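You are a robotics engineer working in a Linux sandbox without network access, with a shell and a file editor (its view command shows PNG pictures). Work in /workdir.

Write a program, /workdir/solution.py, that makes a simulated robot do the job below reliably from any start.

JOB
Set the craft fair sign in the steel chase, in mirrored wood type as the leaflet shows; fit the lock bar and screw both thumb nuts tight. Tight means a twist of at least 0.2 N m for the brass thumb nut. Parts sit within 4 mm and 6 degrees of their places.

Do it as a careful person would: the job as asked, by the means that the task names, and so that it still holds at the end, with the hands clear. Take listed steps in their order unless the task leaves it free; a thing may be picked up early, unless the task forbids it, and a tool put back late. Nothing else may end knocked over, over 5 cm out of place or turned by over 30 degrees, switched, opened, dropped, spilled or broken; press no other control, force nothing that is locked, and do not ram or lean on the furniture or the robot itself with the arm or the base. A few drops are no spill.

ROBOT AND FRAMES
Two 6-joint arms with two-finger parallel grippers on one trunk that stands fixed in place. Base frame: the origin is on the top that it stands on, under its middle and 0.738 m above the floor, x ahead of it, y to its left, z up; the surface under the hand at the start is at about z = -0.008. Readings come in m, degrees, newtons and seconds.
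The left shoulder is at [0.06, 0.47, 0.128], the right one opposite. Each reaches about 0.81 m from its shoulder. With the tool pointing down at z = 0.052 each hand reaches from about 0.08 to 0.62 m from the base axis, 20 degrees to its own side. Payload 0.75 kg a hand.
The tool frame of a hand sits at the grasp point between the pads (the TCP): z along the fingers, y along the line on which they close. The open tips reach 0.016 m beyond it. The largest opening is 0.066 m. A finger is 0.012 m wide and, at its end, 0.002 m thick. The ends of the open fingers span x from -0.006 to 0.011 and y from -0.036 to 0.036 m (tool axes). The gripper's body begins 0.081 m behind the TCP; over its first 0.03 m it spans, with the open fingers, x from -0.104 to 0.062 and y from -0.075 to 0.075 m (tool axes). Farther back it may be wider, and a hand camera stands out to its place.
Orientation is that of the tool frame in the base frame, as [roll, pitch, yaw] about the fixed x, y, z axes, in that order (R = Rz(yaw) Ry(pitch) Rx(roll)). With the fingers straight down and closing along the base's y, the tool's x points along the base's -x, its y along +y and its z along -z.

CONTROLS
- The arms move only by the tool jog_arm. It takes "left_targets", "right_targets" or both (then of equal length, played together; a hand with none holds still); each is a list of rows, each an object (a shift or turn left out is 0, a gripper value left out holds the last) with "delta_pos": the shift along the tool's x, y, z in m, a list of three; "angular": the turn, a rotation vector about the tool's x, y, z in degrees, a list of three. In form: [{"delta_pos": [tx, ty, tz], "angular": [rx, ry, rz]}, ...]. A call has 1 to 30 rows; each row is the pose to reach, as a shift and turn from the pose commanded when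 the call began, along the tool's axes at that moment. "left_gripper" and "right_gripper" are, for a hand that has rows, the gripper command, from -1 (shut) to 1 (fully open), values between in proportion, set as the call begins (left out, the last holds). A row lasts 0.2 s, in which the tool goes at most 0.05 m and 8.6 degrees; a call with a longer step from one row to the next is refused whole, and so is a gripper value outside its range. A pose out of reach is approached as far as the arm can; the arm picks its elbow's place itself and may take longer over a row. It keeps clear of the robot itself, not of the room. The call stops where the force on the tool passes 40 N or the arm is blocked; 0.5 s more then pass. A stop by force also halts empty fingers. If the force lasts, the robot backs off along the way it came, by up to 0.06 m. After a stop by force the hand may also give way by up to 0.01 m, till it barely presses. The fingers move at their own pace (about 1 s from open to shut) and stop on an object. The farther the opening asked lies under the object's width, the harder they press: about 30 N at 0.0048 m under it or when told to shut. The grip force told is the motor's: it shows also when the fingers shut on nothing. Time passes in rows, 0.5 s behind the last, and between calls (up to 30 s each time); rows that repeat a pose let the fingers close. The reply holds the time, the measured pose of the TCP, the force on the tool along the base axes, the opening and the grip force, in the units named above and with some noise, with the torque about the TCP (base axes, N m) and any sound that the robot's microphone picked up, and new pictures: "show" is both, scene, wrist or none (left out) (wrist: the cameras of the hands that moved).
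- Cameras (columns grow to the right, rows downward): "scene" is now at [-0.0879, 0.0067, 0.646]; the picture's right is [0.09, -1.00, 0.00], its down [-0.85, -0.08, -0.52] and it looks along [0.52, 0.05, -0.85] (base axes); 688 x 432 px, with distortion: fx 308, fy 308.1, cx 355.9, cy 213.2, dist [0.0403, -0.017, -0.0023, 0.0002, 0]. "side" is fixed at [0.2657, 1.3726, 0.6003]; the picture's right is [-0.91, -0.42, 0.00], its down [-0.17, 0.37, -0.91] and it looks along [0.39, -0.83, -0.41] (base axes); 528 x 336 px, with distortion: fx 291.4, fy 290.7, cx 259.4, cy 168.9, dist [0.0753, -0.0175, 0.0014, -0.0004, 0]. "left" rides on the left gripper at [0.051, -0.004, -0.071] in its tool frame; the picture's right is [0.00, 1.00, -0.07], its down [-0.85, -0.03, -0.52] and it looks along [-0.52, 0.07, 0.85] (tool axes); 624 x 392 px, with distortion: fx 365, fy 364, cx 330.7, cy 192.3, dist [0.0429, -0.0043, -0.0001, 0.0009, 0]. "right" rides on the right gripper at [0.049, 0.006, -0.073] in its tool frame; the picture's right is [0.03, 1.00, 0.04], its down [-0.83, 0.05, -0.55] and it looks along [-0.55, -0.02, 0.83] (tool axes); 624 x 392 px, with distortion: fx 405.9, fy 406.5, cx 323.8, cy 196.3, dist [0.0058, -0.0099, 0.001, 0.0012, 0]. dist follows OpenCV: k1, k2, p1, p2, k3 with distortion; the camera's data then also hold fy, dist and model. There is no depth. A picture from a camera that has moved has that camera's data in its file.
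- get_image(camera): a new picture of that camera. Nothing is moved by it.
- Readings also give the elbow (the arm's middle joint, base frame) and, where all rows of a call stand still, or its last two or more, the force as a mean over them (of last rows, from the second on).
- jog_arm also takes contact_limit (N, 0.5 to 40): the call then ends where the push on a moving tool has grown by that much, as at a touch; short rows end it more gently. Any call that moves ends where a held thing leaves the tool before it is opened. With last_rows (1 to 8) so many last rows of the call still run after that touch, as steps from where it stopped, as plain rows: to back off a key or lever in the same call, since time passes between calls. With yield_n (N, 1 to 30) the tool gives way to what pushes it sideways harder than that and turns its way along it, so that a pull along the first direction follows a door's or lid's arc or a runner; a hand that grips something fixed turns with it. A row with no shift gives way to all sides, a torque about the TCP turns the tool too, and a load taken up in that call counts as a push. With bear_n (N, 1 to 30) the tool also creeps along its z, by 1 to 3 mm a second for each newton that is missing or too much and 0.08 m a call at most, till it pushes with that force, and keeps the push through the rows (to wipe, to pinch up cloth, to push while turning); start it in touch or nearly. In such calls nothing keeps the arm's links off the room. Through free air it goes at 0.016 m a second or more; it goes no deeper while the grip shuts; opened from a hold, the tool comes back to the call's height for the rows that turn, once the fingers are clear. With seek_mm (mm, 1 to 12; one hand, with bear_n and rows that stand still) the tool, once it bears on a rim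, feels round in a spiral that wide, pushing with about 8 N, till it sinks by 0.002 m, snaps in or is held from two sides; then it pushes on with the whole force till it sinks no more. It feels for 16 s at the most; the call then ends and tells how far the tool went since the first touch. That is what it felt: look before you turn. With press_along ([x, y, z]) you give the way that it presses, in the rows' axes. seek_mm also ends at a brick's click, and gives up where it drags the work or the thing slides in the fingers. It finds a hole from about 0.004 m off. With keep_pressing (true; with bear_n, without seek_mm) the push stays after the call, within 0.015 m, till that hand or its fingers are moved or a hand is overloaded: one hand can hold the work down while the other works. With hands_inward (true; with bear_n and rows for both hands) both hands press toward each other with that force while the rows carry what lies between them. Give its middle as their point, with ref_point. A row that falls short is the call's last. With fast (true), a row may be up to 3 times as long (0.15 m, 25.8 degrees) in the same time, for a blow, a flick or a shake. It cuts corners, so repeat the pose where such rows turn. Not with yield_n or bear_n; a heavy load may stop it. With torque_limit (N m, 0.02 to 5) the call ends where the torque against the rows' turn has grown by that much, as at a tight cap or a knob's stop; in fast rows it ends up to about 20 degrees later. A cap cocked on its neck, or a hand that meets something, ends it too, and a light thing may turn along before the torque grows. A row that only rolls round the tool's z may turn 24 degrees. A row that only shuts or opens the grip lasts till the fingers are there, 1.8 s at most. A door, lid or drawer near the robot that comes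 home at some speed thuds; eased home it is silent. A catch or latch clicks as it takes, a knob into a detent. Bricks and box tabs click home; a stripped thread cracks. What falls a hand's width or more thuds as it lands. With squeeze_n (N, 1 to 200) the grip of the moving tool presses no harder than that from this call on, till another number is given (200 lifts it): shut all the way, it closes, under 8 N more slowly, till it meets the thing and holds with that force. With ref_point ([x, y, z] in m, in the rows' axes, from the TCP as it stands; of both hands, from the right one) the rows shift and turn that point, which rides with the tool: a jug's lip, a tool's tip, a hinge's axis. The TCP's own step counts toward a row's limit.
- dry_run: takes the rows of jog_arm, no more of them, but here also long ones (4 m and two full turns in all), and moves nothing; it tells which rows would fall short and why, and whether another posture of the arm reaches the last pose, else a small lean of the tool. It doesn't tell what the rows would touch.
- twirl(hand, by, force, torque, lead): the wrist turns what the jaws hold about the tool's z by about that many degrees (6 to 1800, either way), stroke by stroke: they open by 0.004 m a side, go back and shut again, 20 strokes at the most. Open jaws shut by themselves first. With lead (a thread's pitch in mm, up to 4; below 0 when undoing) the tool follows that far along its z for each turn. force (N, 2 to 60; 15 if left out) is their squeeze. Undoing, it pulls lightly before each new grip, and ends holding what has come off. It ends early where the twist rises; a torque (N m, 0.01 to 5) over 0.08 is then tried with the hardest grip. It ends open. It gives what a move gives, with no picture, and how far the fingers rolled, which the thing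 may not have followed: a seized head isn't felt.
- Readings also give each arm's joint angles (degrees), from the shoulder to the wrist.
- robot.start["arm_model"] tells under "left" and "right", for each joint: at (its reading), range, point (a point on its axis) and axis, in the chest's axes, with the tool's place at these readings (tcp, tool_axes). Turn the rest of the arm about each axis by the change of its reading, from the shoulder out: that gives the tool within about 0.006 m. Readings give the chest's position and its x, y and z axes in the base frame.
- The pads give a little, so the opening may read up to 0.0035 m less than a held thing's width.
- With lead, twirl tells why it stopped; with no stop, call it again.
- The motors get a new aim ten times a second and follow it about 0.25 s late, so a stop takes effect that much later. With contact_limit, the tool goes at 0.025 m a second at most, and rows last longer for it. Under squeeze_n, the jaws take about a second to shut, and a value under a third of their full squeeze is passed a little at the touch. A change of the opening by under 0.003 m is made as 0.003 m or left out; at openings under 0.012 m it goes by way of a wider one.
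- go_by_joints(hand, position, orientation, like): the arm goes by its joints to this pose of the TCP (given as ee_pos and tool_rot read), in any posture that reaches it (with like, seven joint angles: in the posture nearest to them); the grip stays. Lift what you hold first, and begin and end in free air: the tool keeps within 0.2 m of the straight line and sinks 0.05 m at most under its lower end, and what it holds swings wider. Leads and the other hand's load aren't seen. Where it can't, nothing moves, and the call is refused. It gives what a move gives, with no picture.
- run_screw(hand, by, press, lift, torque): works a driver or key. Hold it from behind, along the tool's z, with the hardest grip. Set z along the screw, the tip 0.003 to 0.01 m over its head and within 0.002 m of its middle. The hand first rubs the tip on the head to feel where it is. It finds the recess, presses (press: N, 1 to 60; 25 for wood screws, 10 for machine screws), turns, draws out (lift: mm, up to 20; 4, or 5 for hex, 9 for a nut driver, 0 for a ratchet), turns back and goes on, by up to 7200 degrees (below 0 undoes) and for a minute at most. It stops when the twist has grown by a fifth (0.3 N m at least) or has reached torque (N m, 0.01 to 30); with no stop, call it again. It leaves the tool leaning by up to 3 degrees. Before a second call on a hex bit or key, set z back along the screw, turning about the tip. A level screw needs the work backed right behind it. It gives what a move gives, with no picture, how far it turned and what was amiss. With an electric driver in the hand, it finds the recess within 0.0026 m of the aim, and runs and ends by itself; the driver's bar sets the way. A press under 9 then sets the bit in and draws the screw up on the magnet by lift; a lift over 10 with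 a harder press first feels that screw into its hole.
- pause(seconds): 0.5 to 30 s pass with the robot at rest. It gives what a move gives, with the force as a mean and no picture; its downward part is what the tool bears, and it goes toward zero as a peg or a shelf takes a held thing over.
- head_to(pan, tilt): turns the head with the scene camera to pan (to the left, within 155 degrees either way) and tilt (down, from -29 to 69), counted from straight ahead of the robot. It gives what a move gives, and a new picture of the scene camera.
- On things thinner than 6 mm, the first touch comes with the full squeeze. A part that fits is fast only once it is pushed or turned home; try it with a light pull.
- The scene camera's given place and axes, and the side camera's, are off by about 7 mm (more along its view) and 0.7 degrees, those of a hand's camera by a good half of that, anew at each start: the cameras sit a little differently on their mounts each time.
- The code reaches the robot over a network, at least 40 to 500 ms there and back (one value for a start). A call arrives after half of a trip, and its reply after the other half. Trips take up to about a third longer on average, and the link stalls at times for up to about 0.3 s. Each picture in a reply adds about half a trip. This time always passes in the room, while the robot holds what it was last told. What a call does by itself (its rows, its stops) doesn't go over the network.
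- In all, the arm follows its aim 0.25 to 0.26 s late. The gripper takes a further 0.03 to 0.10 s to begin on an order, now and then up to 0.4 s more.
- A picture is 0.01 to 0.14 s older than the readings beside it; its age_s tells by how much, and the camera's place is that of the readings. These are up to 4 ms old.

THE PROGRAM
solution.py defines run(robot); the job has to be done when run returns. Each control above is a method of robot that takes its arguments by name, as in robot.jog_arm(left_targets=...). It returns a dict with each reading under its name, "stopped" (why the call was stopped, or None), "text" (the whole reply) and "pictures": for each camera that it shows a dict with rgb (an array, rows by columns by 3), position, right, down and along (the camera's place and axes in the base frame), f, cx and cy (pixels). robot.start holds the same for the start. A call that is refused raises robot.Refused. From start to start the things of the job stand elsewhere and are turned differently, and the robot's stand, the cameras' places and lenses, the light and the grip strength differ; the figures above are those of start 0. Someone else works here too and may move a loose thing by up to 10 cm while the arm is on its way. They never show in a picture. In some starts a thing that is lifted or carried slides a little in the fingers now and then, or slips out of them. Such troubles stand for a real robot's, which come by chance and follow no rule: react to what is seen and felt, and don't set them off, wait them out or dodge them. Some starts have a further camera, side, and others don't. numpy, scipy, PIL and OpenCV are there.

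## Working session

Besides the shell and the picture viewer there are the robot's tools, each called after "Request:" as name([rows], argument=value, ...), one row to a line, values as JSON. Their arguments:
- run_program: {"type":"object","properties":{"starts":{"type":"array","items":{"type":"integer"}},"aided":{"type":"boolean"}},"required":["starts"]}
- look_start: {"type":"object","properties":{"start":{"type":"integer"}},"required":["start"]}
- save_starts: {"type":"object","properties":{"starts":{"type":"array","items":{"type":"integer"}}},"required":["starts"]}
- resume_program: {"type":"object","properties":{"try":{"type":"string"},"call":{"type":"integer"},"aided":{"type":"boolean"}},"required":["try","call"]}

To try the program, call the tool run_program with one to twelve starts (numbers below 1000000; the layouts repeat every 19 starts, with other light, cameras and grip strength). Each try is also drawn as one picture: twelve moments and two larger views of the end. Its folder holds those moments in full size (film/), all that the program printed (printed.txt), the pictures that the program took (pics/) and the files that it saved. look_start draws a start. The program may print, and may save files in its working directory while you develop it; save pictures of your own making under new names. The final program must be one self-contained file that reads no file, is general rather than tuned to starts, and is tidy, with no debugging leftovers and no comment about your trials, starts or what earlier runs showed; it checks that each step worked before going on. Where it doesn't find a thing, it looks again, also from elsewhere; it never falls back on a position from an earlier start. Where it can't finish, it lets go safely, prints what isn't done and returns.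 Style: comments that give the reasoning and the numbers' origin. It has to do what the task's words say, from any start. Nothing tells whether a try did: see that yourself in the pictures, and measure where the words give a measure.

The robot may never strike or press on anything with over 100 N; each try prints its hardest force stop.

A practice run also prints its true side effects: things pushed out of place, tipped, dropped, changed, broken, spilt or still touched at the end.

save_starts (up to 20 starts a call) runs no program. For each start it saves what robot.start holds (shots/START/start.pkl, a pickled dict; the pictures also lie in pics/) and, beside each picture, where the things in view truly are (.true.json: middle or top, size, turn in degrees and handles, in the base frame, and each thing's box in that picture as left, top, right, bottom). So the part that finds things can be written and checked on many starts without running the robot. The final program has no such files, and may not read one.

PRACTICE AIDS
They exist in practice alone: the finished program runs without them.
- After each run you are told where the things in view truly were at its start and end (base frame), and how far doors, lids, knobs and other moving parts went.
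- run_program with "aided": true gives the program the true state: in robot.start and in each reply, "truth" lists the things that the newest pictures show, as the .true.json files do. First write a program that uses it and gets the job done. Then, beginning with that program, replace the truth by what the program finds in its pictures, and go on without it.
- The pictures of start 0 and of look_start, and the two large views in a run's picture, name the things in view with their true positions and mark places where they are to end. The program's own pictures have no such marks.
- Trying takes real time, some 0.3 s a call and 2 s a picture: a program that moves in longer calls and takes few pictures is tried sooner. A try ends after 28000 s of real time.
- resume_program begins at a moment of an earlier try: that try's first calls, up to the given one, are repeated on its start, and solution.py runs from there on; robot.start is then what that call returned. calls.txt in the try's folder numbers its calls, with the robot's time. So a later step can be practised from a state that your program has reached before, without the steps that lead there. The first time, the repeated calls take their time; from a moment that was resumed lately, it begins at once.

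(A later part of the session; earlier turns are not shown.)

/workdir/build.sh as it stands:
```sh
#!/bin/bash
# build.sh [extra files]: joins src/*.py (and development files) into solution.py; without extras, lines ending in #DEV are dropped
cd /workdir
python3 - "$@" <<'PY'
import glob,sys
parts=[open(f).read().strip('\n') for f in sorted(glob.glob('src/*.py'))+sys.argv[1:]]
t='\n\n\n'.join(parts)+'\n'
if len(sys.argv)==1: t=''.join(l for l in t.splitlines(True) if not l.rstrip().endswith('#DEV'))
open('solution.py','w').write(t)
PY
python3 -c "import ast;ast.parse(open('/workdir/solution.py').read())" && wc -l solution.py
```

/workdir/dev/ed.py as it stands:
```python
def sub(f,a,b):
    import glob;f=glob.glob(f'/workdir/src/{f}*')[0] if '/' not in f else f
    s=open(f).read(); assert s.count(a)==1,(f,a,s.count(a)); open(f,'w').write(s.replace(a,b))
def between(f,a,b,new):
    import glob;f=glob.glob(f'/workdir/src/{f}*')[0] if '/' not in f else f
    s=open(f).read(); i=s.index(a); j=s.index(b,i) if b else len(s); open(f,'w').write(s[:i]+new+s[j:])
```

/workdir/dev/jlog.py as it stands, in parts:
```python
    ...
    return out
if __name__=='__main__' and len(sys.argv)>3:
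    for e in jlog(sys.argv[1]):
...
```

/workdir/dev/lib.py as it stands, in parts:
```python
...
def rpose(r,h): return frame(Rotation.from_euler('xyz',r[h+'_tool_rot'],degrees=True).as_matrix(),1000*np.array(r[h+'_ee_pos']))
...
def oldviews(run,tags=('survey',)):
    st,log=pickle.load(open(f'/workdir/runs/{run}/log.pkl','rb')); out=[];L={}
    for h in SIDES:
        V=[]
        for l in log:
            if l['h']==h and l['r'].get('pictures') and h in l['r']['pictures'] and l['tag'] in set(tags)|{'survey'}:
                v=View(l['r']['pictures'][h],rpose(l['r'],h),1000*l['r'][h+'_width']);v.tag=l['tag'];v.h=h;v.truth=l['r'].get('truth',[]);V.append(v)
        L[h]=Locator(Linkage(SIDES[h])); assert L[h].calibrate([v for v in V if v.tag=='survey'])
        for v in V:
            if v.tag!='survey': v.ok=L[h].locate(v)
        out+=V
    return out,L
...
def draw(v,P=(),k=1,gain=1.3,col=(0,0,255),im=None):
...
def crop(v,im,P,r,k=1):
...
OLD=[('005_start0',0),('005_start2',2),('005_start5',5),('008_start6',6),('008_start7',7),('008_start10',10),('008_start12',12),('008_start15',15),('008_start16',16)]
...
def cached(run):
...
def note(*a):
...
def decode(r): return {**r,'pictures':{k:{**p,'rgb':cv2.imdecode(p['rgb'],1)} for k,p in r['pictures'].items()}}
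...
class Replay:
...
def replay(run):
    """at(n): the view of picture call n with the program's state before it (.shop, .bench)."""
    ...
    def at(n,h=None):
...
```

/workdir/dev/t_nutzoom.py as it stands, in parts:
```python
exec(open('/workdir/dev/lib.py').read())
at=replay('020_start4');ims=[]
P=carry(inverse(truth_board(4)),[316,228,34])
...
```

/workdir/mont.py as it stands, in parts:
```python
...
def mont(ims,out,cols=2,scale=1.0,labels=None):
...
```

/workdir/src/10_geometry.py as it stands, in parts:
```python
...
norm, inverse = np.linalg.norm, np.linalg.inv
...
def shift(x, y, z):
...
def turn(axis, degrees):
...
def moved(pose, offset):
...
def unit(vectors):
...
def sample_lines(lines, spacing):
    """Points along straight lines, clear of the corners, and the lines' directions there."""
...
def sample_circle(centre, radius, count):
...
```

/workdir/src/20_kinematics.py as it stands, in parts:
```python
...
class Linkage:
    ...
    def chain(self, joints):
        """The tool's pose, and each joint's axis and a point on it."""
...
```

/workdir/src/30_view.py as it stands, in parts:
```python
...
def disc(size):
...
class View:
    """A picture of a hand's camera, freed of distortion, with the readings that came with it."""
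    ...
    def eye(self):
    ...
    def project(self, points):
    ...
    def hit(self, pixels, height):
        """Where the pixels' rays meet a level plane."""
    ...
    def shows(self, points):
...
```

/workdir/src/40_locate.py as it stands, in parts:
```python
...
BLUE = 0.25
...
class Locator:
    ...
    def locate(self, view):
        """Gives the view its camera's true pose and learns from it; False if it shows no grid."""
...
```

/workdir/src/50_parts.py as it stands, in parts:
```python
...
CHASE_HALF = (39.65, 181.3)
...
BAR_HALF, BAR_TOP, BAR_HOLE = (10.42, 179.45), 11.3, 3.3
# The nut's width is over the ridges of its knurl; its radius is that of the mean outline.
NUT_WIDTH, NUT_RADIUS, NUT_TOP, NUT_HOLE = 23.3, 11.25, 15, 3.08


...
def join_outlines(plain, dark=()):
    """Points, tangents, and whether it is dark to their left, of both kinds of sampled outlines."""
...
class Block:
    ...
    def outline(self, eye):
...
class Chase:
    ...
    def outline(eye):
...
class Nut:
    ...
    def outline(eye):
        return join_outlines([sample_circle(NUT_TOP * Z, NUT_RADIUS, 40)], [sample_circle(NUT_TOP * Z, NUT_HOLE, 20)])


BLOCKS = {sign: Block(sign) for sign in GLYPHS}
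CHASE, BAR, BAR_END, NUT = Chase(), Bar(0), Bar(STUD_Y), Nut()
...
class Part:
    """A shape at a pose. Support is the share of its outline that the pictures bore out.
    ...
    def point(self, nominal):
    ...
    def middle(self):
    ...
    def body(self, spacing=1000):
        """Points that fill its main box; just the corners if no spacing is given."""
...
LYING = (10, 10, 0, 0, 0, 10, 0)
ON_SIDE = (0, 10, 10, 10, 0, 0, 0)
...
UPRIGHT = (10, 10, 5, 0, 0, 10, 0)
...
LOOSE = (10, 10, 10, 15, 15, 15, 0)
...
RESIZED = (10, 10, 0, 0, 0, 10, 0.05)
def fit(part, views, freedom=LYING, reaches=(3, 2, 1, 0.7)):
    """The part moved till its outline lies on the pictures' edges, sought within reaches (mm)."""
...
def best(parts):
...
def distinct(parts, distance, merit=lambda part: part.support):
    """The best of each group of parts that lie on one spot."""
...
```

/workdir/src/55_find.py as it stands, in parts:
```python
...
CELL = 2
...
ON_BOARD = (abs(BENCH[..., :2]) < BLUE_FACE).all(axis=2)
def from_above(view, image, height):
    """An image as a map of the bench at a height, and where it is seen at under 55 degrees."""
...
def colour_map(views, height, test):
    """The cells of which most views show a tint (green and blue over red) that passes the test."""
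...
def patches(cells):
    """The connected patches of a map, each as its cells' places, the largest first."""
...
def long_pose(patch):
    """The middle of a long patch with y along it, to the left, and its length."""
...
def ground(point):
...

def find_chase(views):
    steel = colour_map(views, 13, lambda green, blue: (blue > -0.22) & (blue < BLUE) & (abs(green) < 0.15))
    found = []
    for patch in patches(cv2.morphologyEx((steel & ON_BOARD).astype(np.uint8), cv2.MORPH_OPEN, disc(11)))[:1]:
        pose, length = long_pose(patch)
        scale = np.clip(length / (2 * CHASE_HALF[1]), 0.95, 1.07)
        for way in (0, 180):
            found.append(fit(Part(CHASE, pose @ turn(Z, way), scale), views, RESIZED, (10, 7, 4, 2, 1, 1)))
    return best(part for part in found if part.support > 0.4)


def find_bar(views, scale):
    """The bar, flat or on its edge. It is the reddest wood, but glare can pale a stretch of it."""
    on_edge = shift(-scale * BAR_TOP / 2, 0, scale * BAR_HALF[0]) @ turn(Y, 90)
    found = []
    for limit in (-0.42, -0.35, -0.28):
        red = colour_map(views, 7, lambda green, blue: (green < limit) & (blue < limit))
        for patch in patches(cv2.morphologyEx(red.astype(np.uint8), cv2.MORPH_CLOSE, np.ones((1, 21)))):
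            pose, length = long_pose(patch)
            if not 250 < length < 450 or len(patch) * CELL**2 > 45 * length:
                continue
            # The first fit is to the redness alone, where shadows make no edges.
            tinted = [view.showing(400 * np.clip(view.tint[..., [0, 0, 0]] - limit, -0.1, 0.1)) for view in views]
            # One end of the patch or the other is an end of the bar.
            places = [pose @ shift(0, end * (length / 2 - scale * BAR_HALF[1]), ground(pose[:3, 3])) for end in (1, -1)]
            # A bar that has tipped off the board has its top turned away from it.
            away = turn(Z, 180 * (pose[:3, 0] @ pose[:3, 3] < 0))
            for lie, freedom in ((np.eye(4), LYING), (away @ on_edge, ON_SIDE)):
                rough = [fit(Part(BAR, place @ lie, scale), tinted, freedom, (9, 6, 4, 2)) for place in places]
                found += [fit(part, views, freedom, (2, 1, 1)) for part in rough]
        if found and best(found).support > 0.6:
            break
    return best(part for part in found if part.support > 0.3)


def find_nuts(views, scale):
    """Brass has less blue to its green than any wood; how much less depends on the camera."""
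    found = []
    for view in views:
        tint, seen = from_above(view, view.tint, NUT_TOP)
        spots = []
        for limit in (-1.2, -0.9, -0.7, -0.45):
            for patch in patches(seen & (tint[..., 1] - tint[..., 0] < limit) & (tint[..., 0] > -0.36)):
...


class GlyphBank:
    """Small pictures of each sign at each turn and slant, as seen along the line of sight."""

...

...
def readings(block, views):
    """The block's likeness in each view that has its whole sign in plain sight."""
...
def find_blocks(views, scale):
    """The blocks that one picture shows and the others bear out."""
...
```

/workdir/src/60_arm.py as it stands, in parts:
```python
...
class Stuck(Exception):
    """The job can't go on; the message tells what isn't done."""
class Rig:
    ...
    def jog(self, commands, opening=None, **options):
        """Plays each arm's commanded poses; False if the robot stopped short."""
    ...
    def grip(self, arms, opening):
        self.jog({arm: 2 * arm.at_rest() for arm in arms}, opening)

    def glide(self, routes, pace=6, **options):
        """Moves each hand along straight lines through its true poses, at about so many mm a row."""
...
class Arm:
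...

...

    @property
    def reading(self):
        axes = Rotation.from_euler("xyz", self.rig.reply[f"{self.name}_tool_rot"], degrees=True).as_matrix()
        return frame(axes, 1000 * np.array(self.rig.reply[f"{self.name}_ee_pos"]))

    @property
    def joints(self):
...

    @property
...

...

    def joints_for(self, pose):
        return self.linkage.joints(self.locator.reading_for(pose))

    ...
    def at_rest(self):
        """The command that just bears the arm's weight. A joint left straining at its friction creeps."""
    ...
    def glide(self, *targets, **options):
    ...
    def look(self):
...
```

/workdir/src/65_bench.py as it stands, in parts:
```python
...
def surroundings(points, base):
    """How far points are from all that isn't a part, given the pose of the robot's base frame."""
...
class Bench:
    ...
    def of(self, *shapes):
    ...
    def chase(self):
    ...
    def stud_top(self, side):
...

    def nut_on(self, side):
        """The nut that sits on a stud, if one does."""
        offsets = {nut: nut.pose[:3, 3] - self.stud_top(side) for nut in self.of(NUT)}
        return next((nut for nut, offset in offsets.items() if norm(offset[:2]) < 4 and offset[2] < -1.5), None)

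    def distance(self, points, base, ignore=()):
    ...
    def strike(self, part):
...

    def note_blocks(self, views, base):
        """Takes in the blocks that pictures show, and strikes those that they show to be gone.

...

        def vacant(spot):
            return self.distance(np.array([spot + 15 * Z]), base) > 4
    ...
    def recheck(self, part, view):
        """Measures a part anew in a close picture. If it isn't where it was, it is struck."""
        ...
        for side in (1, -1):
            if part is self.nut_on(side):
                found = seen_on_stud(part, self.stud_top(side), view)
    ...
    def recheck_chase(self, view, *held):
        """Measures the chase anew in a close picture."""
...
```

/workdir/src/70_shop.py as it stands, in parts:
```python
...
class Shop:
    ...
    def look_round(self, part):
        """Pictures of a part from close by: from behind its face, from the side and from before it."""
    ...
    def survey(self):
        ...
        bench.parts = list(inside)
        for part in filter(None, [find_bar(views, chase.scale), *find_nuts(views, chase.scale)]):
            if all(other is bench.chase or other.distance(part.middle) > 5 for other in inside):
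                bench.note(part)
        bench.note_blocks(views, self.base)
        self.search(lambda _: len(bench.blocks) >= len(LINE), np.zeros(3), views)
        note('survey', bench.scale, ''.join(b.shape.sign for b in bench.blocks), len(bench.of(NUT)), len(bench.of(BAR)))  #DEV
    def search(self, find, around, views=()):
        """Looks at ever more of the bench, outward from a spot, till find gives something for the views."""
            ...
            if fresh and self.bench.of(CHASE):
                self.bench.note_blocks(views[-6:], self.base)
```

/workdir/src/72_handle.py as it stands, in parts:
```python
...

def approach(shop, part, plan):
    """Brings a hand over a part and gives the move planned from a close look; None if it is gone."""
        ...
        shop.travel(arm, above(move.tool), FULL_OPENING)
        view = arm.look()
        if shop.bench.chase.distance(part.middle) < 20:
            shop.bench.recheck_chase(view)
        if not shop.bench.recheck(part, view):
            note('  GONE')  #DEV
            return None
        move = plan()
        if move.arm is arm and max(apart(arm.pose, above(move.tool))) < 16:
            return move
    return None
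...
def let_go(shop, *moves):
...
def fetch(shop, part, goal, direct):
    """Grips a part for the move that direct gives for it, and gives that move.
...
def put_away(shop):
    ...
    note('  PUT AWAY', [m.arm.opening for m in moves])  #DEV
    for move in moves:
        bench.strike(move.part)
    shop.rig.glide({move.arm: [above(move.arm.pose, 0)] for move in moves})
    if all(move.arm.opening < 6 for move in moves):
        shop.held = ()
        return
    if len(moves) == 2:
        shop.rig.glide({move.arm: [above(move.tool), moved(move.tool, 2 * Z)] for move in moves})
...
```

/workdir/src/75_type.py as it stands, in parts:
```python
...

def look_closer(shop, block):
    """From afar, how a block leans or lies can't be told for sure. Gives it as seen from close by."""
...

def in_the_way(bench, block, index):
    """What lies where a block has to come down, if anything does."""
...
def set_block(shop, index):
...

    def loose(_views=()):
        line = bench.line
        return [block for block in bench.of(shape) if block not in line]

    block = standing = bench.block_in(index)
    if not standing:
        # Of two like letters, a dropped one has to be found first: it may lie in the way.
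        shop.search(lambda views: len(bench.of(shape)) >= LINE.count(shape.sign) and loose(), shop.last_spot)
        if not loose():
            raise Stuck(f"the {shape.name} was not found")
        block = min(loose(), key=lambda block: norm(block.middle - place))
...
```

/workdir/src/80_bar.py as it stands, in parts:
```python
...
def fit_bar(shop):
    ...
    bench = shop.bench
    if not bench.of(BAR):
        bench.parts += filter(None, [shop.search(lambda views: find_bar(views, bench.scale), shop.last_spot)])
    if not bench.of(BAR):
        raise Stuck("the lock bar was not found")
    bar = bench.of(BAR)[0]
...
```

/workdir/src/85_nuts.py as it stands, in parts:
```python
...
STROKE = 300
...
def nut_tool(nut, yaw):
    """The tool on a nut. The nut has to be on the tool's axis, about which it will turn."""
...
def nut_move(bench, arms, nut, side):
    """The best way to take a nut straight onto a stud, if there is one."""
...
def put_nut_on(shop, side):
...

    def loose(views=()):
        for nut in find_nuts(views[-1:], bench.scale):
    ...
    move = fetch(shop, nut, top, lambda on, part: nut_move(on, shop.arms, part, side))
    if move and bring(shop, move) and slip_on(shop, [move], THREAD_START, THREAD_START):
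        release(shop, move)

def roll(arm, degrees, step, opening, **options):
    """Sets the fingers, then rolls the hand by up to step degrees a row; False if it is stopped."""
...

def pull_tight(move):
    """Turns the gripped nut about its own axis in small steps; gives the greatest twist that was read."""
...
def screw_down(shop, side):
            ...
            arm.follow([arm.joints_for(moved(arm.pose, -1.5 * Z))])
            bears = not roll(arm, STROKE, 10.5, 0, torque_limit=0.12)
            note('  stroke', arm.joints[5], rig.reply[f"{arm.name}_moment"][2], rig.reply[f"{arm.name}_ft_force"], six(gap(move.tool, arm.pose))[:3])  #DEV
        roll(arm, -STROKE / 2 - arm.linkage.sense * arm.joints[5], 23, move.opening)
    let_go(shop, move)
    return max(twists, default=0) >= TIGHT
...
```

View /workdir/v/a.png

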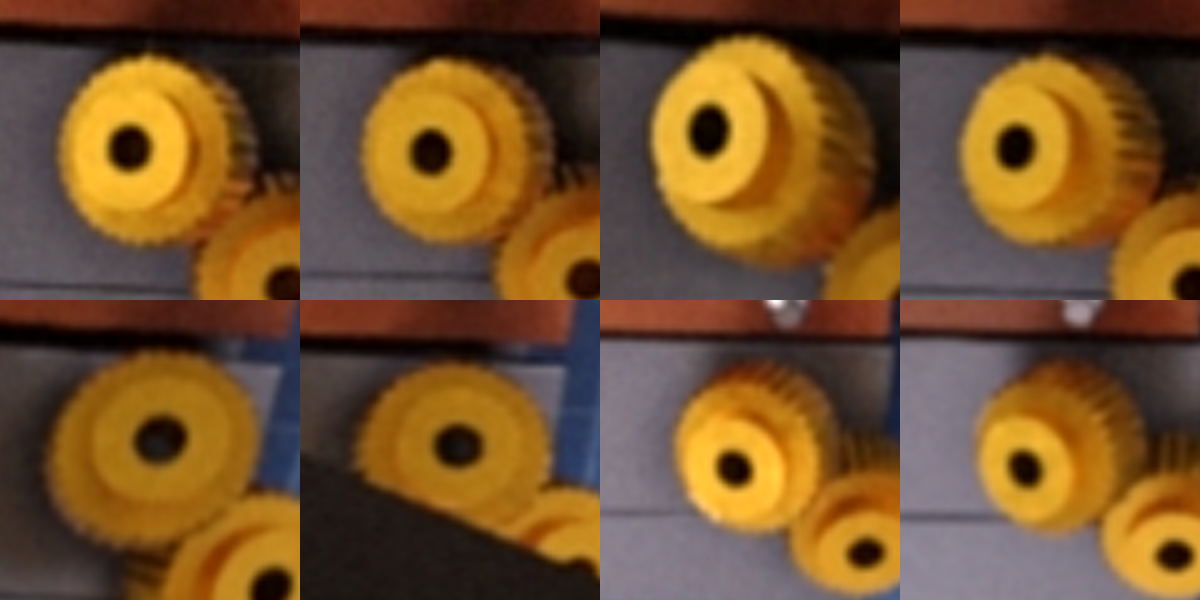

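```bash
cd /workdir && python3 - <<'E'
exec(open('dev/ed.py').read())
sub('50','''# The nut's width is over the ridges of its knurl; its radius is that of the mean outline.
NUT_WIDTH, NUT_RADIUS, NUT_TOP, NUT_HOLE = 23.3, 11.25, 15, 3.08
''','''# The nut's width is over the ridges of its knurl; its radius is that of the mean outline. It stands
# on a plain boss.
NUT_WIDTH, NUT_RADIUS, NUT_TOP, NUT_HOLE, BOSS_RADIUS, BOSS_TOP = 23.3, 11.25, 15, 3.08, 7.7, 4.5
''')
between('50','''        return join_outlines([sample_circle(NUT_TOP * Z, NUT_RADIUS, 40)]''','BLOCKS =','''        top, bottom = (sample_circle(z * Z, NUT_RADIUS, 40) for z in (NUT_TOP, BOSS_TOP))
        boss = sample_circle(0 * Z, BOSS_RADIUS, 28)
        steep = unit(eye - NUT_TOP / 2 * Z)[2]
        if abs(steep) > 0.55:
            hole = sample_circle(NUT_TOP * (steep > 0) * Z, NUT_HOLE, 20)
            return join_outlines([top] if steep > 0 else [bottom, boss], [hole])
        aside = NUT_RADIUS * unit(np.cross(Z, eye))
        pieces = [sample_lines([(side + BOSS_TOP * Z, side + NUT_TOP * Z) for side in (aside, -aside)], 1.2)]
        for (points, tangents), whole in ((top, steep > 0.2), (bottom, False), (boss, steep < -0.2)):
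            shown = whole | (points[:, :2] @ eye[:2] > 0)
            pieces.append((points[shown], tangents[shown]))
        return join_outlines(pieces)


''')
between('55','def find_chase','def find_bar','''def find_chase(views):
    """The chase. With type in it, only its rail and end blocks show as steel, 14 mm off its middle."""
    steel = colour_map(views, 13, lambda green, blue: (blue > -0.22) & (blue < BLUE) & (abs(green) < 0.15))
    found = []
    for narrowest in (11, 5):
        for patch in patches(cv2.morphologyEx((steel & ON_BOARD).astype(np.uint8), cv2.MORPH_OPEN, disc(narrowest)))[:1]:
            pose, length = long_pose(patch)
            scale = np.clip(length / (2 * CHASE_HALF[1]), 0.95, 1.07)
            for way, aside in itertools.product((0, 180), (0, -14)):
                guess = Part(CHASE, pose @ turn(Z, way) @ shift(aside, 0, 0), scale)
                found.append(fit(guess, views, RESIZED, (10, 7, 4, 2, 1, 1)))
    return best(part for part in found if part.support > 0.4)


''')
between('55','def find_nuts','class GlyphBank','''def brass_spots(view):
    """Brass has less blue to its green than any wood; how much less depends on the camera."""
    tint, seen = from_above(view, view.tint, NUT_TOP)
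    spots = []
    for limit in (-1.2, -0.9, -0.7, -0.45):
        for patch in patches(seen & (tint[..., 1] - tint[..., 0] < limit) & (tint[..., 0] > -0.36)):
            spot = patch.mean(axis=0)
            if 200 < len(patch) * CELL**2 < 1000 and norm(patch - spot, axis=1).max() < 23:
                spots += [spot] * all(norm(spot - other) > 3 for other in spots)
    return [spot + NUT_TOP * Z for spot in spots]


@functools.lru_cache(maxsize=24)
def nuts_in(view, scale):
    """The nuts that a picture may show: on either end or on the rim, on the bench or on the chase."""
    lies = [(np.eye(4), LYING), (turn(X, 180), LYING), *((turn(Z, yaw) @ turn(Y, 90), ON_SIDE) for yaw in range(0, 360, 30))]
    found = []
    for spot, height, (lie, freedom) in itertools.product(brass_spots(view), (0, 18, 28), lies):
        nut = Part(NUT, lie, scale)
        knurl = nut.point((BOSS_TOP + NUT_TOP) / 2 * Z)
        place = view.hit(view.project(spot), ground(spot) + height + knurl[2] - nut.body()[:, 2].min())
        found.append((fit(replace(nut, pose=moved(lie, place - knurl)), [view], freedom), LOOSE if height else freedom))
    return [(nut, freedom) for nut, freedom in found if nut.support > 0.55]


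def find_nuts(views, scale):
    """The nuts that all pictures of their spots bear out. Other things equal, one stands on the bench."""
    merits = {}
    for nut, freedom in itertools.chain(*(nuts_in(view, scale) for view in views)):
        showing = nut.showing(views)
        nut = fit(nut, showing, freedom)
        if nut.support > (0.6 if len(showing) > 1 else 0.75):
            merits[nut] = nut.support + 0.08 * (freedom != LOOSE) + 0.04 * (nut.lean < 8)
    return distinct(merits, 20, merits.get)


''')
sub('65','''    def nut_on(self, side):
        """The nut that sits on a stud, if one does."""
        offsets = {nut: nut.pose[:3, 3] - self.stud_top(side) for nut in self.of(NUT)}
        return next((nut for nut, offset in offsets.items() if norm(offset[:2]) < 4 and offset[2] < -1.5), None)
''','''    def sits_on(self, nut, side):
        offset = nut.pose[:3, 3] - self.stud_top(side)
        return nut.shape is NUT and norm(offset[:2]) < 4 and offset[2] < -1.5

    def nut_on(self, side):
        return next((part for part in self.parts if self.sits_on(part, side)), None)
''')
sub('65','if part is self.nut_on(side):','if self.sits_on(part, side):')
between('65','    def note_blocks','        def vacant','''    def note_small_parts(self, views, base):
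        """Takes in the blocks and nuts that pictures show, and strikes blocks that they show to be gone.

        What has been fitted is known from closer looks, so it is left as it is.
        """
        fitted = list(filter(None, [*self.line, self.nut_on(1), self.nut_on(-1)]))
        for block in self.blocks:
            scores = readings(block, views)
            if block not in fitted and scores and scores[-1] < 0.4:
                self.strike(block)
        for part in find_nuts(views, self.scale) + find_blocks(views, self.scale):
            if surroundings(part.middle[None], base) > 0 and all(other.distance(part.middle) > 0 for other in fitted):
                self.note(part)

''')
sub('70','''        for part in filter(None, [find_bar(views, chase.scale), *find_nuts(views, chase.scale)]):
            if all(other is bench.chase or other.distance(part.middle) > 5 for other in inside):
                bench.note(part)
        bench.note_blocks(views, self.base)
''','''        if not bench.of(BAR):
            bench.parts += filter(None, [find_bar(views, chase.scale)])
        bench.note_small_parts(views, self.base)
''')
sub('70','self.bench.note_blocks(','self.bench.note_small_parts(')
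between('75','def look_closer','def in_the_way','')
sub('72','''def approach(''','''def look_closer(shop, part):
    """From afar, how a small part leans or lies can't be told for sure. Gives it as seen from close by."""
    if part.lean < 8 or part.shape is BAR:
        return part
    views = shop.look_round(part)
    shop.bench.strike(part)
    shop.bench.note_small_parts(views, shop.base)
    return next((other for other in shop.bench.of(part.shape) if norm(other.middle - part.middle) < 20), None)


def approach(''')
between('85','    def loose(views=()):','    if move and bring','''    def loose(_views=()):
        return [nut for nut in bench.of(NUT) if not bench.sits_on(nut, -side)]

    if not shop.search(loose, shop.last_spot):
        raise Stuck("a thumb nut was not found")
    if bench.nut_on(side):
        return
    nut = look_closer(shop, min(loose(), key=lambda nut: norm(nut.middle - top) - norm(nut.middle - bench.stud_top(-side))))
    move = nut and fetch(shop, nut, top, lambda on, part: nut_move(on, shop.arms, part, side))
''')
sub('60','''        self.jog({arm: 2 * arm.at_rest() for arm in arms}, opening)
''','''        """Sets the fingers and waits for them: at times they begin only when the call is over."""
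        for _ in range(4):
            self.jog({arm: 2 * arm.at_rest() for arm in arms}, opening)
            if all(abs(arm.opening - opening) < 3 if opening else arm.squeezes for arm in arms):
                break
''')
sub('60','''    def joints_for(self''','''    @property
    def squeezes(self):
        # The full grip is about 30 N.
        return self.rig.reply[f"{self.name}_grasp_force"] > 18

    def joints_for(self''')
between('85','def roll(','def pull_tight','''def roll(arm, degrees, step, **options):
    """Rolls the hand by up to step degrees a row; False if it is stopped."""
    count = int(abs(degrees) / step) + 1
    return arm.rig.jog({arm: [arm.command @ turn(Z, degrees * (row + 1) / count) for row in range(count)]}, **options)


''')
sub('85','roll(arm, STROKE, 10.5, 0, torque_limit=0.12)','roll(arm, STROKE, 10.1, torque_limit=0.12)')
sub('85','''        roll(arm, -STROKE / 2 - arm.linkage.sense * arm.joints[5], 23, move.opening)
''','''        rig.grip([arm], move.opening)
        roll(arm, -STROKE / 2 - arm.linkage.sense * arm.joints[5], 23)
''')
sub('85','''    arm.look()
    arm.glide(move.tool, pace=4)
    bears, twists = False, []
    for _ in range(20):
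        view = arm.look()
        bench.recheck_chase(view)
        if not bench.recheck(nut, view) or not bench.nut_on(side):
            break
''','''
    def nut_seen():
        view = arm.look()
        bench.recheck_chase(view)
        return bench.recheck(nut, view) and bench.sits_on(nut, side)

    if not nut_seen():
        return False
    arm.glide(nut_tool(nut, wound_back), pace=4)
    bears, twists = False, []
    for _ in range(20):
        before = copy.copy(nut)
        if not nut_seen():
            # From so close too little of the chase shows. The next look from above decides.
            bench.note(before)
            break
''')
sub('72','''    for move in moves:
        bench.strike(move.part)
    shop.rig.glide(''','''    for move in moves:
        bench.strike(move.part)
    if moves[0].part.shape is NUT and norm(moves[0].error) < 3:
        # Its thread may have taken, and would lift the chase.
        let_go(shop, *moves)
        return
    shop.rig.glide(''')
E
grep -n note_blocks src/* dev/*.py | cut -c1-60
cat > dev/t_nuts.py <<'E'
exec(open('/workdir/dev/lib.py').read())
NOTES=False
def views_of(at,a,b):
    shop=at.shop(min(b+3,len(at.R)-1));V=[]
    for n in at.calls:
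        if a<=n<=b:
            r=decode(at.R[n][2]);h=list(r['pictures'])[0];v=View(r['pictures'][h],rpose(r,h),1000*r[h+'_width']);shop.arms[h=='right'].locator.locate(v);v.n=n;V.append(v)
    return V,shop
if __name__=='__main__':
  for run,a,b in (('021_start4',5,46),('021_start4',348,385),('021_start5',5,46),('021_start5',466,500),('021_start2',5,46),('021_start6',5,46),('020_start4',474,486),('020_start4',574,596),('020_start0',5,46)):
    V,shop=views_of(replay(run),a,b);t=time.time();N=find_nuts(V,shop.bench.scale);t1=time.time();c=find_chase(V)
    print(run,len(V),'%.1f %.1f'%(t1-t,time.time()-t1),c and (c.pose[:2,3],round(c.support,2),round(c.scale-shop.bench.scale,3)),[(n.middle.round(1),round(n.lean),round(n.support,2)) for n in N])
E
python3 dev/t_nuts.py | sed 's/np.float64//g;s/array//g'
```

```text
dev/t_find.py:13:    b=Bench();ch=find_chase(V);b.parts=[ch,
dev/t_hard.py:6:        ch=find_chase([v for v in V if v.tag
021_start4 18 2.5 1.7 (([-43.92,  -0.01]), (0.93), (0.0)) [(([ 99.7, -45.1,   7.5]), 0, (0.89)), (([137.4, 123. ,   7.5]), 0, (0.79))]
021_start4 16 1.6 1.3 (([-80.6 ,  34.86]), (0.71), (0.0)) [(([ 99.6, -45.1,   7.5]), 0, (0.9)), (([-131. ,  192.3,   35.2]), 1, (0.73))]
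021_start5 19 3.1 1.7 (([-57.04, -19.31]), (0.79), (-0.0)) [(([  59.4, -177. ,    7.8]), 0, (0.93)), (([70.5, 32.2,  7.8]), 0, (0.85))]
021_start5 17 6.0 2.1 (([-56.5 , -20.04]), (0.6), (0.005)) [(([ -39.3, -188.1,   35. ]), 1, (0.85)), (([-27. , 149.8,  30.7]), 1, (0.82))]
021_start2 19 12.4 1.9 (([-39.27, -13.57]), (0.88), (-0.0)) [(([ 88. , -27.1,   7.6]), 0, (0.88)), (([ 74.6, -63.8,   7.6]), 0, (0.85))]
021_start6 19 5.4 1.6 (([-32.35,  -3.64]), (0.93), (-0.0)) [(([101.5,  -9.7,   7.5]), 0, (0.89)), (([  69.6, -176.2,    7.5]), 0, (0.89))]
020_start4 7 0.9 1.1 (([-43.05,  53.46]), (0.5), (-0.066)) [(([-125.5,  164.6,    7.5]), 0, (0.86))]
020_start4 12 1.8 1.1 (([-43.04,   7.7 ]), (0.53), (-0.058)) []
020_start0 19 4.2 1.8 (([-48.03,  27.31]), (0.89), (-0.0)) [(([ 108.1, -133.7,    7.4]), 0, (0.82)), (([102. , 194.4,   7.4]), 0, (0.78))]
```

```bash
cd /workdir && cat > dev/t_n2.py <<'E'
__name__='x'
exec(open('/workdir/dev/t_nuts.py').read())
V,shop=views_of(replay('020_start4'),474,486);sc=shop.bench.scale
P=np.array([-30,178,18.3+15])
nut=Part(NUT,shift(*P)@turn(X,180),sc);S=nut.showing(V);print(len(S),[[s.round() for s in brass_spots(v)] for v in S])
for BOSS_TOP in (3.5,4.5,5.5):
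  for BOSS_RADIUS in (7.2,7.7,8.2):
    f=fit(nut,S,LOOSE,(4,3,2,1,.7));print(BOSS_TOP,BOSS_RADIUS,f.pose[:3,3],round(f.lean),round(f.support,2))
BOSS_TOP,BOSS_RADIUS=4.5,7.7;f=fit(nut,S,LOOSE,(4,3,2,1,.7))
print([[(n.middle.round(),round(n.lean),round(n.support,2)) for n,_ in nuts_in(v,sc) if n.middle[0]>-60] for v in S])
mont([crop(v,draw(v,f.outline(v)[0],k=5),f.middle,130,5) for v in S],'v/a.png',5,1)
E
python3 dev/t_n2.py | sed 's/np.float64//g;s/array//g'
```

```text
6 [[], [], [], [([-24., 175.,  15.])], [], [([-128.,  166.,   15.]), ([-19., 175.,  15.])]]
3.5 7.2 [-27.92 177.89  32.21] 154 0.4
3.5 7.7 [-28.07 177.88  32.01] 154 0.44
3.5 8.2 [-28.21 177.77  31.93] 154 0.46
4.5 7.2 [-27.52 178.36  32.17] 153 0.45
4.5 7.7 [-27.79 178.44  32.08] 154 0.45
4.5 8.2 [-27.9  178.2   31.51] 155 0.44
5.5 7.2 [-27.8  178.81  31.41] 160 0.44
5.5 7.7 [-27.95 179.08  31.17] 159 0.45
5.5 8.2 [-31.06 177.96  36.51] 168 0.36
[[], [], [], [], [], []]
```

View /workdir/v/a.png

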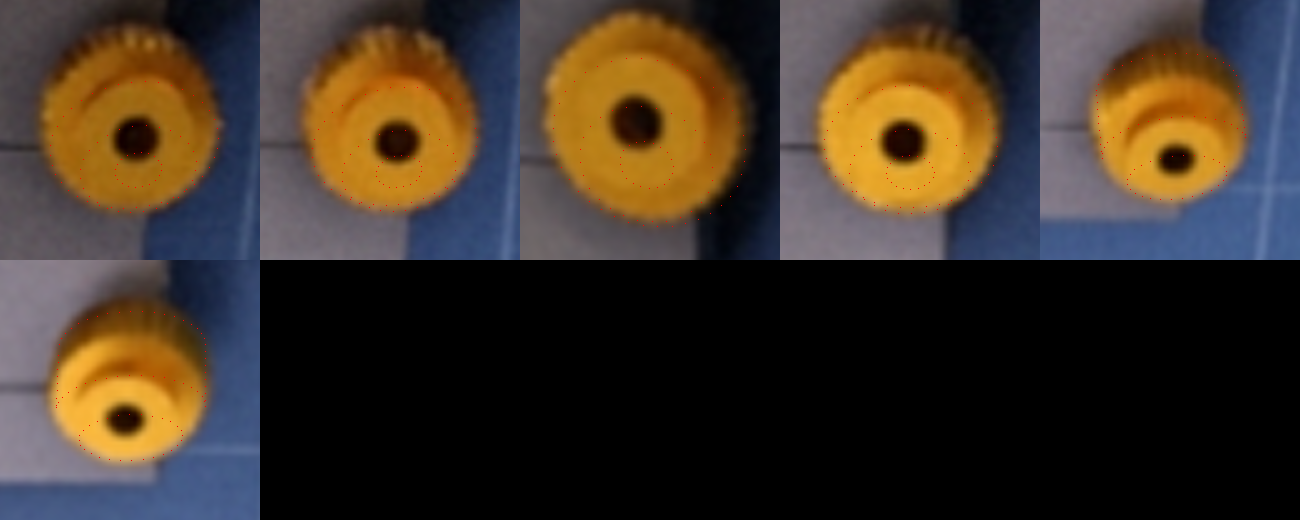

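```bash
cd /workdir && cat > dev/t_n3.py <<'E'
__name__='x'
exec(open('/workdir/dev/t_nuts.py').read())
for run in ('021_start4','021_start5','021_start2','021_start6','020_start0'):
    V,shop=views_of(replay(run),5,46);b=shop.bench
    for lo,hi in ((0,31),(32,50)):
        o=[]
        for P in ([n.point((7,0,15)) for n in b.of(NUT)],[b.of(BAR)[0].point((0,y,11)) for y in (-100,0,100)],[k.point(k.shape.high*(.85,.93,1)) for k in b.blocks],[(-200,-200,-12),(-200,200,-12)]):
            T=np.array([v.at(v.tint,np.array(p,float))[0] for v in V if lo<=v.n<=hi for p in P if v.shows(np.array(p,float))[0]])
            o.append(len(T) and np.r_[np.percentile(T[:,0],(10,90)),np.percentile(T[:,1]-T[:,0],(10,90))])
        print(run[4:],*o)
V,shop=views_of(replay('020_start4'),474,486);sc=shop.bench.scale
nut=Part(NUT,shift(-32,178,33.3)@turn(X,180),sc);S=nut.showing(V)
for BOSS_TOP in (3.5,4.5,5.5):
  for BOSS_RADIUS in (7.2,7.7,8.2):
    f=fit(fit(nut,S,UPRIGHT,(4,3,2,1,.7)),S,LOOSE);print(BOSS_TOP,BOSS_RADIUS,f.pose[:3,3],round(f.lean),round(f.support,2))
E
python3 dev/t_n3.py
```

```text
start4 [-0.31 -0.29 -1.13 -0.85] [-0.71 -0.62 -0.5  -0.38] [-0.25 -0.14 -0.23 -0.  ] [-0.35 -0.33 -0.38 -0.34]
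start4 [-0.16 -0.16 -1.14 -1.11] [-0.48 -0.31 -0.52 -0.24] [-0.1  -0.01 -0.24 -0.03] [-0.18 -0.17 -0.37 -0.33]
start5 [-0.21 -0.16 -2.01 -1.09] [-0.65 -0.51 -0.89 -0.58] [-0.17 -0.06 -0.23 -0.02] [-0.3  -0.23 -0.52 -0.39]
start5 [-0.17 -0.14 -1.17 -0.76] [-0.5  -0.44 -0.59 -0.45] [-0.18 -0.1  -0.2  -0.02] [-0.21 -0.2  -0.17 -0.15]
start2 [-0.09 -0.03 -1.78 -0.97] [-0.52 -0.38 -1.07 -0.65] [-0.14 -0.   -0.52 -0.23] [-0.21 -0.19 -0.59 -0.53]
start2 [-0.18 -0.17 -1.33 -1.33] [-0.47 -0.29 -0.67 -0.27] [-0.18 -0.1  -0.38 -0.14] [-0.29 -0.27 -0.43 -0.35]
start6 [-0.18 -0.15 -1.09 -0.54] [-0.53 -0.37 -0.71 -0.31] [-0.14  0.03 -0.27  0.04] [-0.15 -0.13 -0.5  -0.39]
start6 [-0.13 -0.11 -1.07 -0.87] 0 [-0.09 -0.03 -0.28 -0.13] [-0.09 -0.08 -0.46 -0.43]
start0 [-0.14 -0.09 -1.28 -1.  ] [-0.47 -0.37 -0.71 -0.48] [-0.08  0.01 -0.28 -0.05] [-0.19 -0.14 -0.27 -0.23]
start0 [-0.21 -0.18 -1.12 -0.99] [-0.54 -0.54 -0.56 -0.56] [-0.16 -0.05 -0.25 -0.02] [-0.24 -0.21 -0.2  -0.18]
3.5 7.2 [-32.78 177.92  32.67] 177 0.51
3.5 7.7 [-32.71 177.73  32.55] 178 0.49
3.5 8.2 [-32.74 177.34  32.55] 176 0.49
4.5 7.2 [-32.85 177.86  33.62] 177 0.54
4.5 7.7 [-32.7  177.83  33.85] 179 0.54
4.5 8.2 [-32.64 177.49  33.39] 178 0.48
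5.5 7.2 [-32.98 177.86  34.37] 176 0.55
5.5 7.7 [-32.76 177.82  34.37] 178 0.55
5.5 8.2 [-32.55 177.69  34.5 ] 180 0.49
```

```bash
cd /workdir && python3 - <<'E'
exec(open('dev/ed.py').read())
sub('50','3.08, 7.7, 4.5','3.08, 7.5, 5')
between('50','''        top, bottom = (sample_circle''','BLOCKS =','''        steep = unit(eye - NUT_TOP / 2 * Z)[2]
        top, bottom = (sample_circle(z * Z, NUT_RADIUS, 40) for z in (NUT_TOP, BOSS_TOP))
        holes = [sample_circle(NUT_TOP * (steep > 0) * Z, NUT_HOLE, 20)] * int(abs(steep) > 0.5)
        if steep > 0.5:
            return join_outlines([top], holes)

        def half(circle, side):
            return tuple(column[side * circle[0][:, :2] @ eye[:2] > 0] for column in circle)

        # Otherwise little but its silhouette stands out.
        aside = NUT_RADIUS * unit(np.cross(Z, eye))
        flanks = sample_lines([(side + BOSS_TOP * Z, side + NUT_TOP * Z) for side in (aside, -aside)], 1.2 + 5 * steep**2)
        rims = [half(top, 1 if steep < 0 else -1), half(sample_circle(0 * Z, BOSS_RADIUS, 28), -1 if -0.5 < steep < 0 else 1)]
        return join_outlines([flanks, *rims, half(bottom, -1 if steep < -0.5 else 1)], holes)


''')
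sub('55','(-1.2, -0.9, -0.7, -0.45):','(-1.5, -1.2, -0.9, -0.7, -0.5):')
sub('55','(tint[..., 0] > -0.36)','(tint[..., 0] > -0.5)')
E
python3 dev/t_nuts.py | sed 's/np.float64//g;s/array//g'; python3 dev/t_n3.py | tail -9
```

```text
021_start4 18 2.8 1.7 (([-43.92,  -0.01]), (0.93), (0.0)) [(([ 99.7, -45.1,   7.5]), 0, (0.89)), (([137.4, 123. ,   7.5]), 0, (0.79))]
021_start4 16 3.1 1.6 (([-80.6 ,  34.86]), (0.71), (0.0)) [(([ 99.6, -45.1,   7.5]), 0, (0.9)), (([-131. ,  192.3,   35.2]), 1, (0.73))]
021_start5 19 4.2 1.9 (([-57.04, -19.31]), (0.79), (-0.0)) [(([  59.4, -177. ,    7.8]), 0, (0.93)), (([70.5, 32.2,  7.8]), 0, (0.85))]
021_start5 17 6.7 2.2 (([-56.5 , -20.04]), (0.6), (0.005)) [(([ -39.3, -188.1,   35. ]), 1, (0.85)), (([-27. , 149.8,  30.7]), 1, (0.82))]
021_start2 19 14.7 1.9 (([-39.27, -13.57]), (0.88), (-0.0)) [(([ 88. , -27.1,   7.6]), 0, (0.88)), (([ 74.6, -63.8,   7.6]), 0, (0.85))]
021_start6 19 5.7 1.7 (([-32.35,  -3.64]), (0.93), (-0.0)) [(([101.5,  -9.7,   7.5]), 0, (0.89)), (([  69.6, -176.2,    7.5]), 0, (0.89))]
020_start4 7 4.1 1.0 (([-43.05,  53.46]), (0.5), (-0.066)) [(([-125.5,  164.6,    7.5]), 0, (0.86)), (([-32.2, 177.6,  21.4]), 3, (0.63))]
020_start4 12 5.2 1.2 (([-43.04,   7.7 ]), (0.53), (-0.058)) [(([-31.7, 177.8,  21.8]), 4, (0.61))]
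020_start0 19 5.6 1.7 (([-48.03,  27.31]), (0.89), (-0.0)) [(([ 108.1, -133.7,    7.4]), 0, (0.82)), (([102. , 194.3,   7.4]), 0, (0.78))]
3.5 7.2 [-32.67 177.83  33.25] 179 0.57
3.5 7.7 [-32.44 177.84  33.55] 177 0.58
3.5 8.2 [-32.08 177.92  33.59] 175 0.56
4.5 7.2 [-32.88 177.83  33.87] 178 0.58
4.5 7.7 [-32.56 177.84  34.02] 178 0.6
4.5 8.2 [-32.17 177.86  34.04] 176 0.57
5.5 7.2 [-33.1  177.84  34.41] 177 0.56
5.5 7.7 [-32.76 177.85  34.59] 178 0.58
5.5 8.2 [-32.32 177.87  34.66] 178 0.55
```

```bash
cd /workdir && python3 - <<'E'
exec(open('dev/ed.py').read())
sub('50','3.08, 7.5, 5','3.08, 7.7, 4.5')
sub('55','in found if nut.support > 0.55]','in found if nut.support > 0.5]')
between('55','def find_nuts','class GlyphBank','''def find_nuts(views, scale):
    """The nuts that all pictures of their spots bear out."""
    merits = {}
    for nut, freedom in itertools.chain(*(nuts_in(view, scale) for view in views)):
        showing = nut.showing(views)
        nut = fit(nut, showing, freedom)
        # An upright nut's outline is the plainest, so it has to fit better. Most likely it is on the bench.
        merit = nut.support - 0.1 * (nut.lean < 20)
        if merit > (0.52 if len(showing) > 1 else 0.65):
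            merits[nut] = merit + 0.08 * (freedom != LOOSE)
    return distinct(merits, 20, merits.get)


''')
E
sed -i 's/note_blocks/note_small_parts/' dev/t_find.py dev/t_hard.py
python3 dev/t_nuts.py | sed 's/np.float64//g;s/array//g' | cut -d' ' -f1,3,8-
cat > dev/t_n4.py <<'E'
exec(open('/workdir/dev/lib.py').read())
NOTES=False
for run,s in OLD:
    V,L=cached(run);V=[v for v in V if v.tag=='survey'];c=find_chase(V)
    print(run,round(c.support,2),[(n.middle.round(),round(n.lean),round(n.support,2)) for n in find_nuts(V,c.scale)])
E
python3 dev/t_n4.py | sed 's/np.float64//g;s/array//g'; ./build.sh dev/rec.py
```

```text
021_start4 3.3 (0.93), (0.0)) [(([ 99.7, -45.1,   7.5]), 0, (0.89)), (([137.4, 123. ,   7.5]), 0, (0.79))]
021_start4 3.1 34.86]), (0.71), (0.0)) [(([ 99.6, -45.1,   7.5]), 0, (0.9)), (([-131. ,  192.3,   35.2]), 1, (0.73))]
021_start5 4.0 (-0.0)) [(([  59.4, -177. ,    7.8]), 0, (0.93)), (([70.5, 32.2,  7.8]), 0, (0.85))]
021_start5 7.9 (0.6), (0.005)) [(([ -39.3, -188.1,   35. ]), 1, (0.85)), (([-27. , 149.8,  30.7]), 1, (0.82))]
021_start2 15.1 (-0.0)) [(([ 88. , -27.1,   7.6]), 0, (0.88)), (([ 74.6, -63.8,   7.6]), 0, (0.85)), (([-97.1, 525. ,  22.7]), 91, (0.53))]
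021_start6 6.2 (0.93), (-0.0)) [(([101.5,  -9.7,   7.5]), 0, (0.89)), (([  69.6, -176.2,    7.5]), 0, (0.89))]
020_start4 4.7 (0.5), (-0.066)) [(([-125.5,  164.6,    7.5]), 0, (0.86)), (([-32.7, 177.7,  26.5]), 178, (0.6))]
020_start4 7.2 7.7 ]), (0.53), (-0.058)) [(([-47. , 161. ,  26.7]), 26, (0.59)), (([-31.8, 178.1,  26.4]), 179, (0.58))]
020_start0 5.3 (0.89), (-0.0)) [(([ 108.1, -133.7,    7.4]), 0, (0.82)), (([102. , 194.4,   7.4]), 0, (0.78))]
005_start0 0.88 [(([ 108., -134.,    7.]), 0, (0.82)), (([102., 194.,   7.]), 0, (0.81))]
005_start2 0.91 [(([ 88., -27.,   8.]), 0, (0.88)), (([ 75., -64.,   8.]), 0, (0.85))]
005_start5 0.85 [(([  59., -177.,    8.]), 0, (0.93)), (([71., 32.,  8.]), 0, (0.85))]
008_start6 0.9 [(([  70., -176.,    8.]), 0, (0.9)), (([102., -10.,   8.]), 0, (0.88))]
008_start7 0.86 [(([  80., -117.,    8.]), 0, (0.89)), (([125.,  93.,   8.]), 0, (0.8))]
008_start10 0.91 [(([  93., -190.,    8.]), 0, (0.89)), (([137., -51.,   8.]), 0, (0.89))]
008_start12 0.86 [(([ 117., -104.,    7.]), 0, (0.91)), (([98., 24.,  7.]), 0, (0.88))]
008_start15 0.89 [(([106.,  34.,   8.]), 0, (0.88)), (([140., 158.,   8.]), 0, (0.86))]
008_start16 0.9 [(([ 107., -164.,    7.]), 0, (0.97)), (([72., 42.,  7.]), 0, (0.85))]
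2550 solution.py
```

```bash
cd /workdir && python3 - <<'E'
exec(open('dev/ed.py').read())
sub('85','''        return [nut for nut in bench.of(NUT) if not bench.sits_on(nut, -side)]
''','''        likeliest = sorted(bench.of(NUT), key=lambda nut: nut.support)[-2:]
        return [nut for nut in likeliest if not bench.sits_on(nut, -side)]
''')
E
cat > dev/sum.sh <<'E'
#!/bin/bash
# sum.sh run...: the notable lines of runs
for r in "$@"; do for d in /workdir/runs/$r; do echo "== $(basename $d) $(cat $d/printed.txt | cut -c1-60) | pecks $(grep -ac 'on stud' $d/notes.txt) search $(grep -ac 'search' $d/notes.txt) moves $(grep -ac ' move ' $d/notes.txt) strokes $(grep -ac 'stroke' $d/notes.txt) | $(awk '/twist/{printf "%s ",$3} /move thumb/{printf "/ "}' $d/notes.txt)"
grep -aE "GONE|PUT|MISS|  >|LOST|WAY|SLIP|REFUSED|None|False \[ ?0\.|CHASE|Error" $d/notes.txt | grep -av "torque grew" | cut -c1-${W:-130} | head -${N:-12}; done; done
E
./build.sh dev/rec.py; dev/sum.sh '021_start[26]'
```

```text
2551 solution.py
== 021_start2 The sign is set, the lock bar is on and both thumb nuts are  | pecks 3 search 2 moves 19 strokes 18 | / / 0.26 0.42 / / 0.09 0.22 0.35 0.39 0.41 0.50 
60   GONE
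220   PUT AWAY [33.2]
328   CHASE [0.07 0.01 0.02] 0.59
335   CHASE [0.27 0.27 0.12] 0.59
== 021_start6 The sign is set, the lock bar is on and both thumb nuts are  | pecks 3 search 1 moves 15 strokes 18 | / 0.21 0.20 0.08 0.18 0.36 0.45 / 0.44 
```

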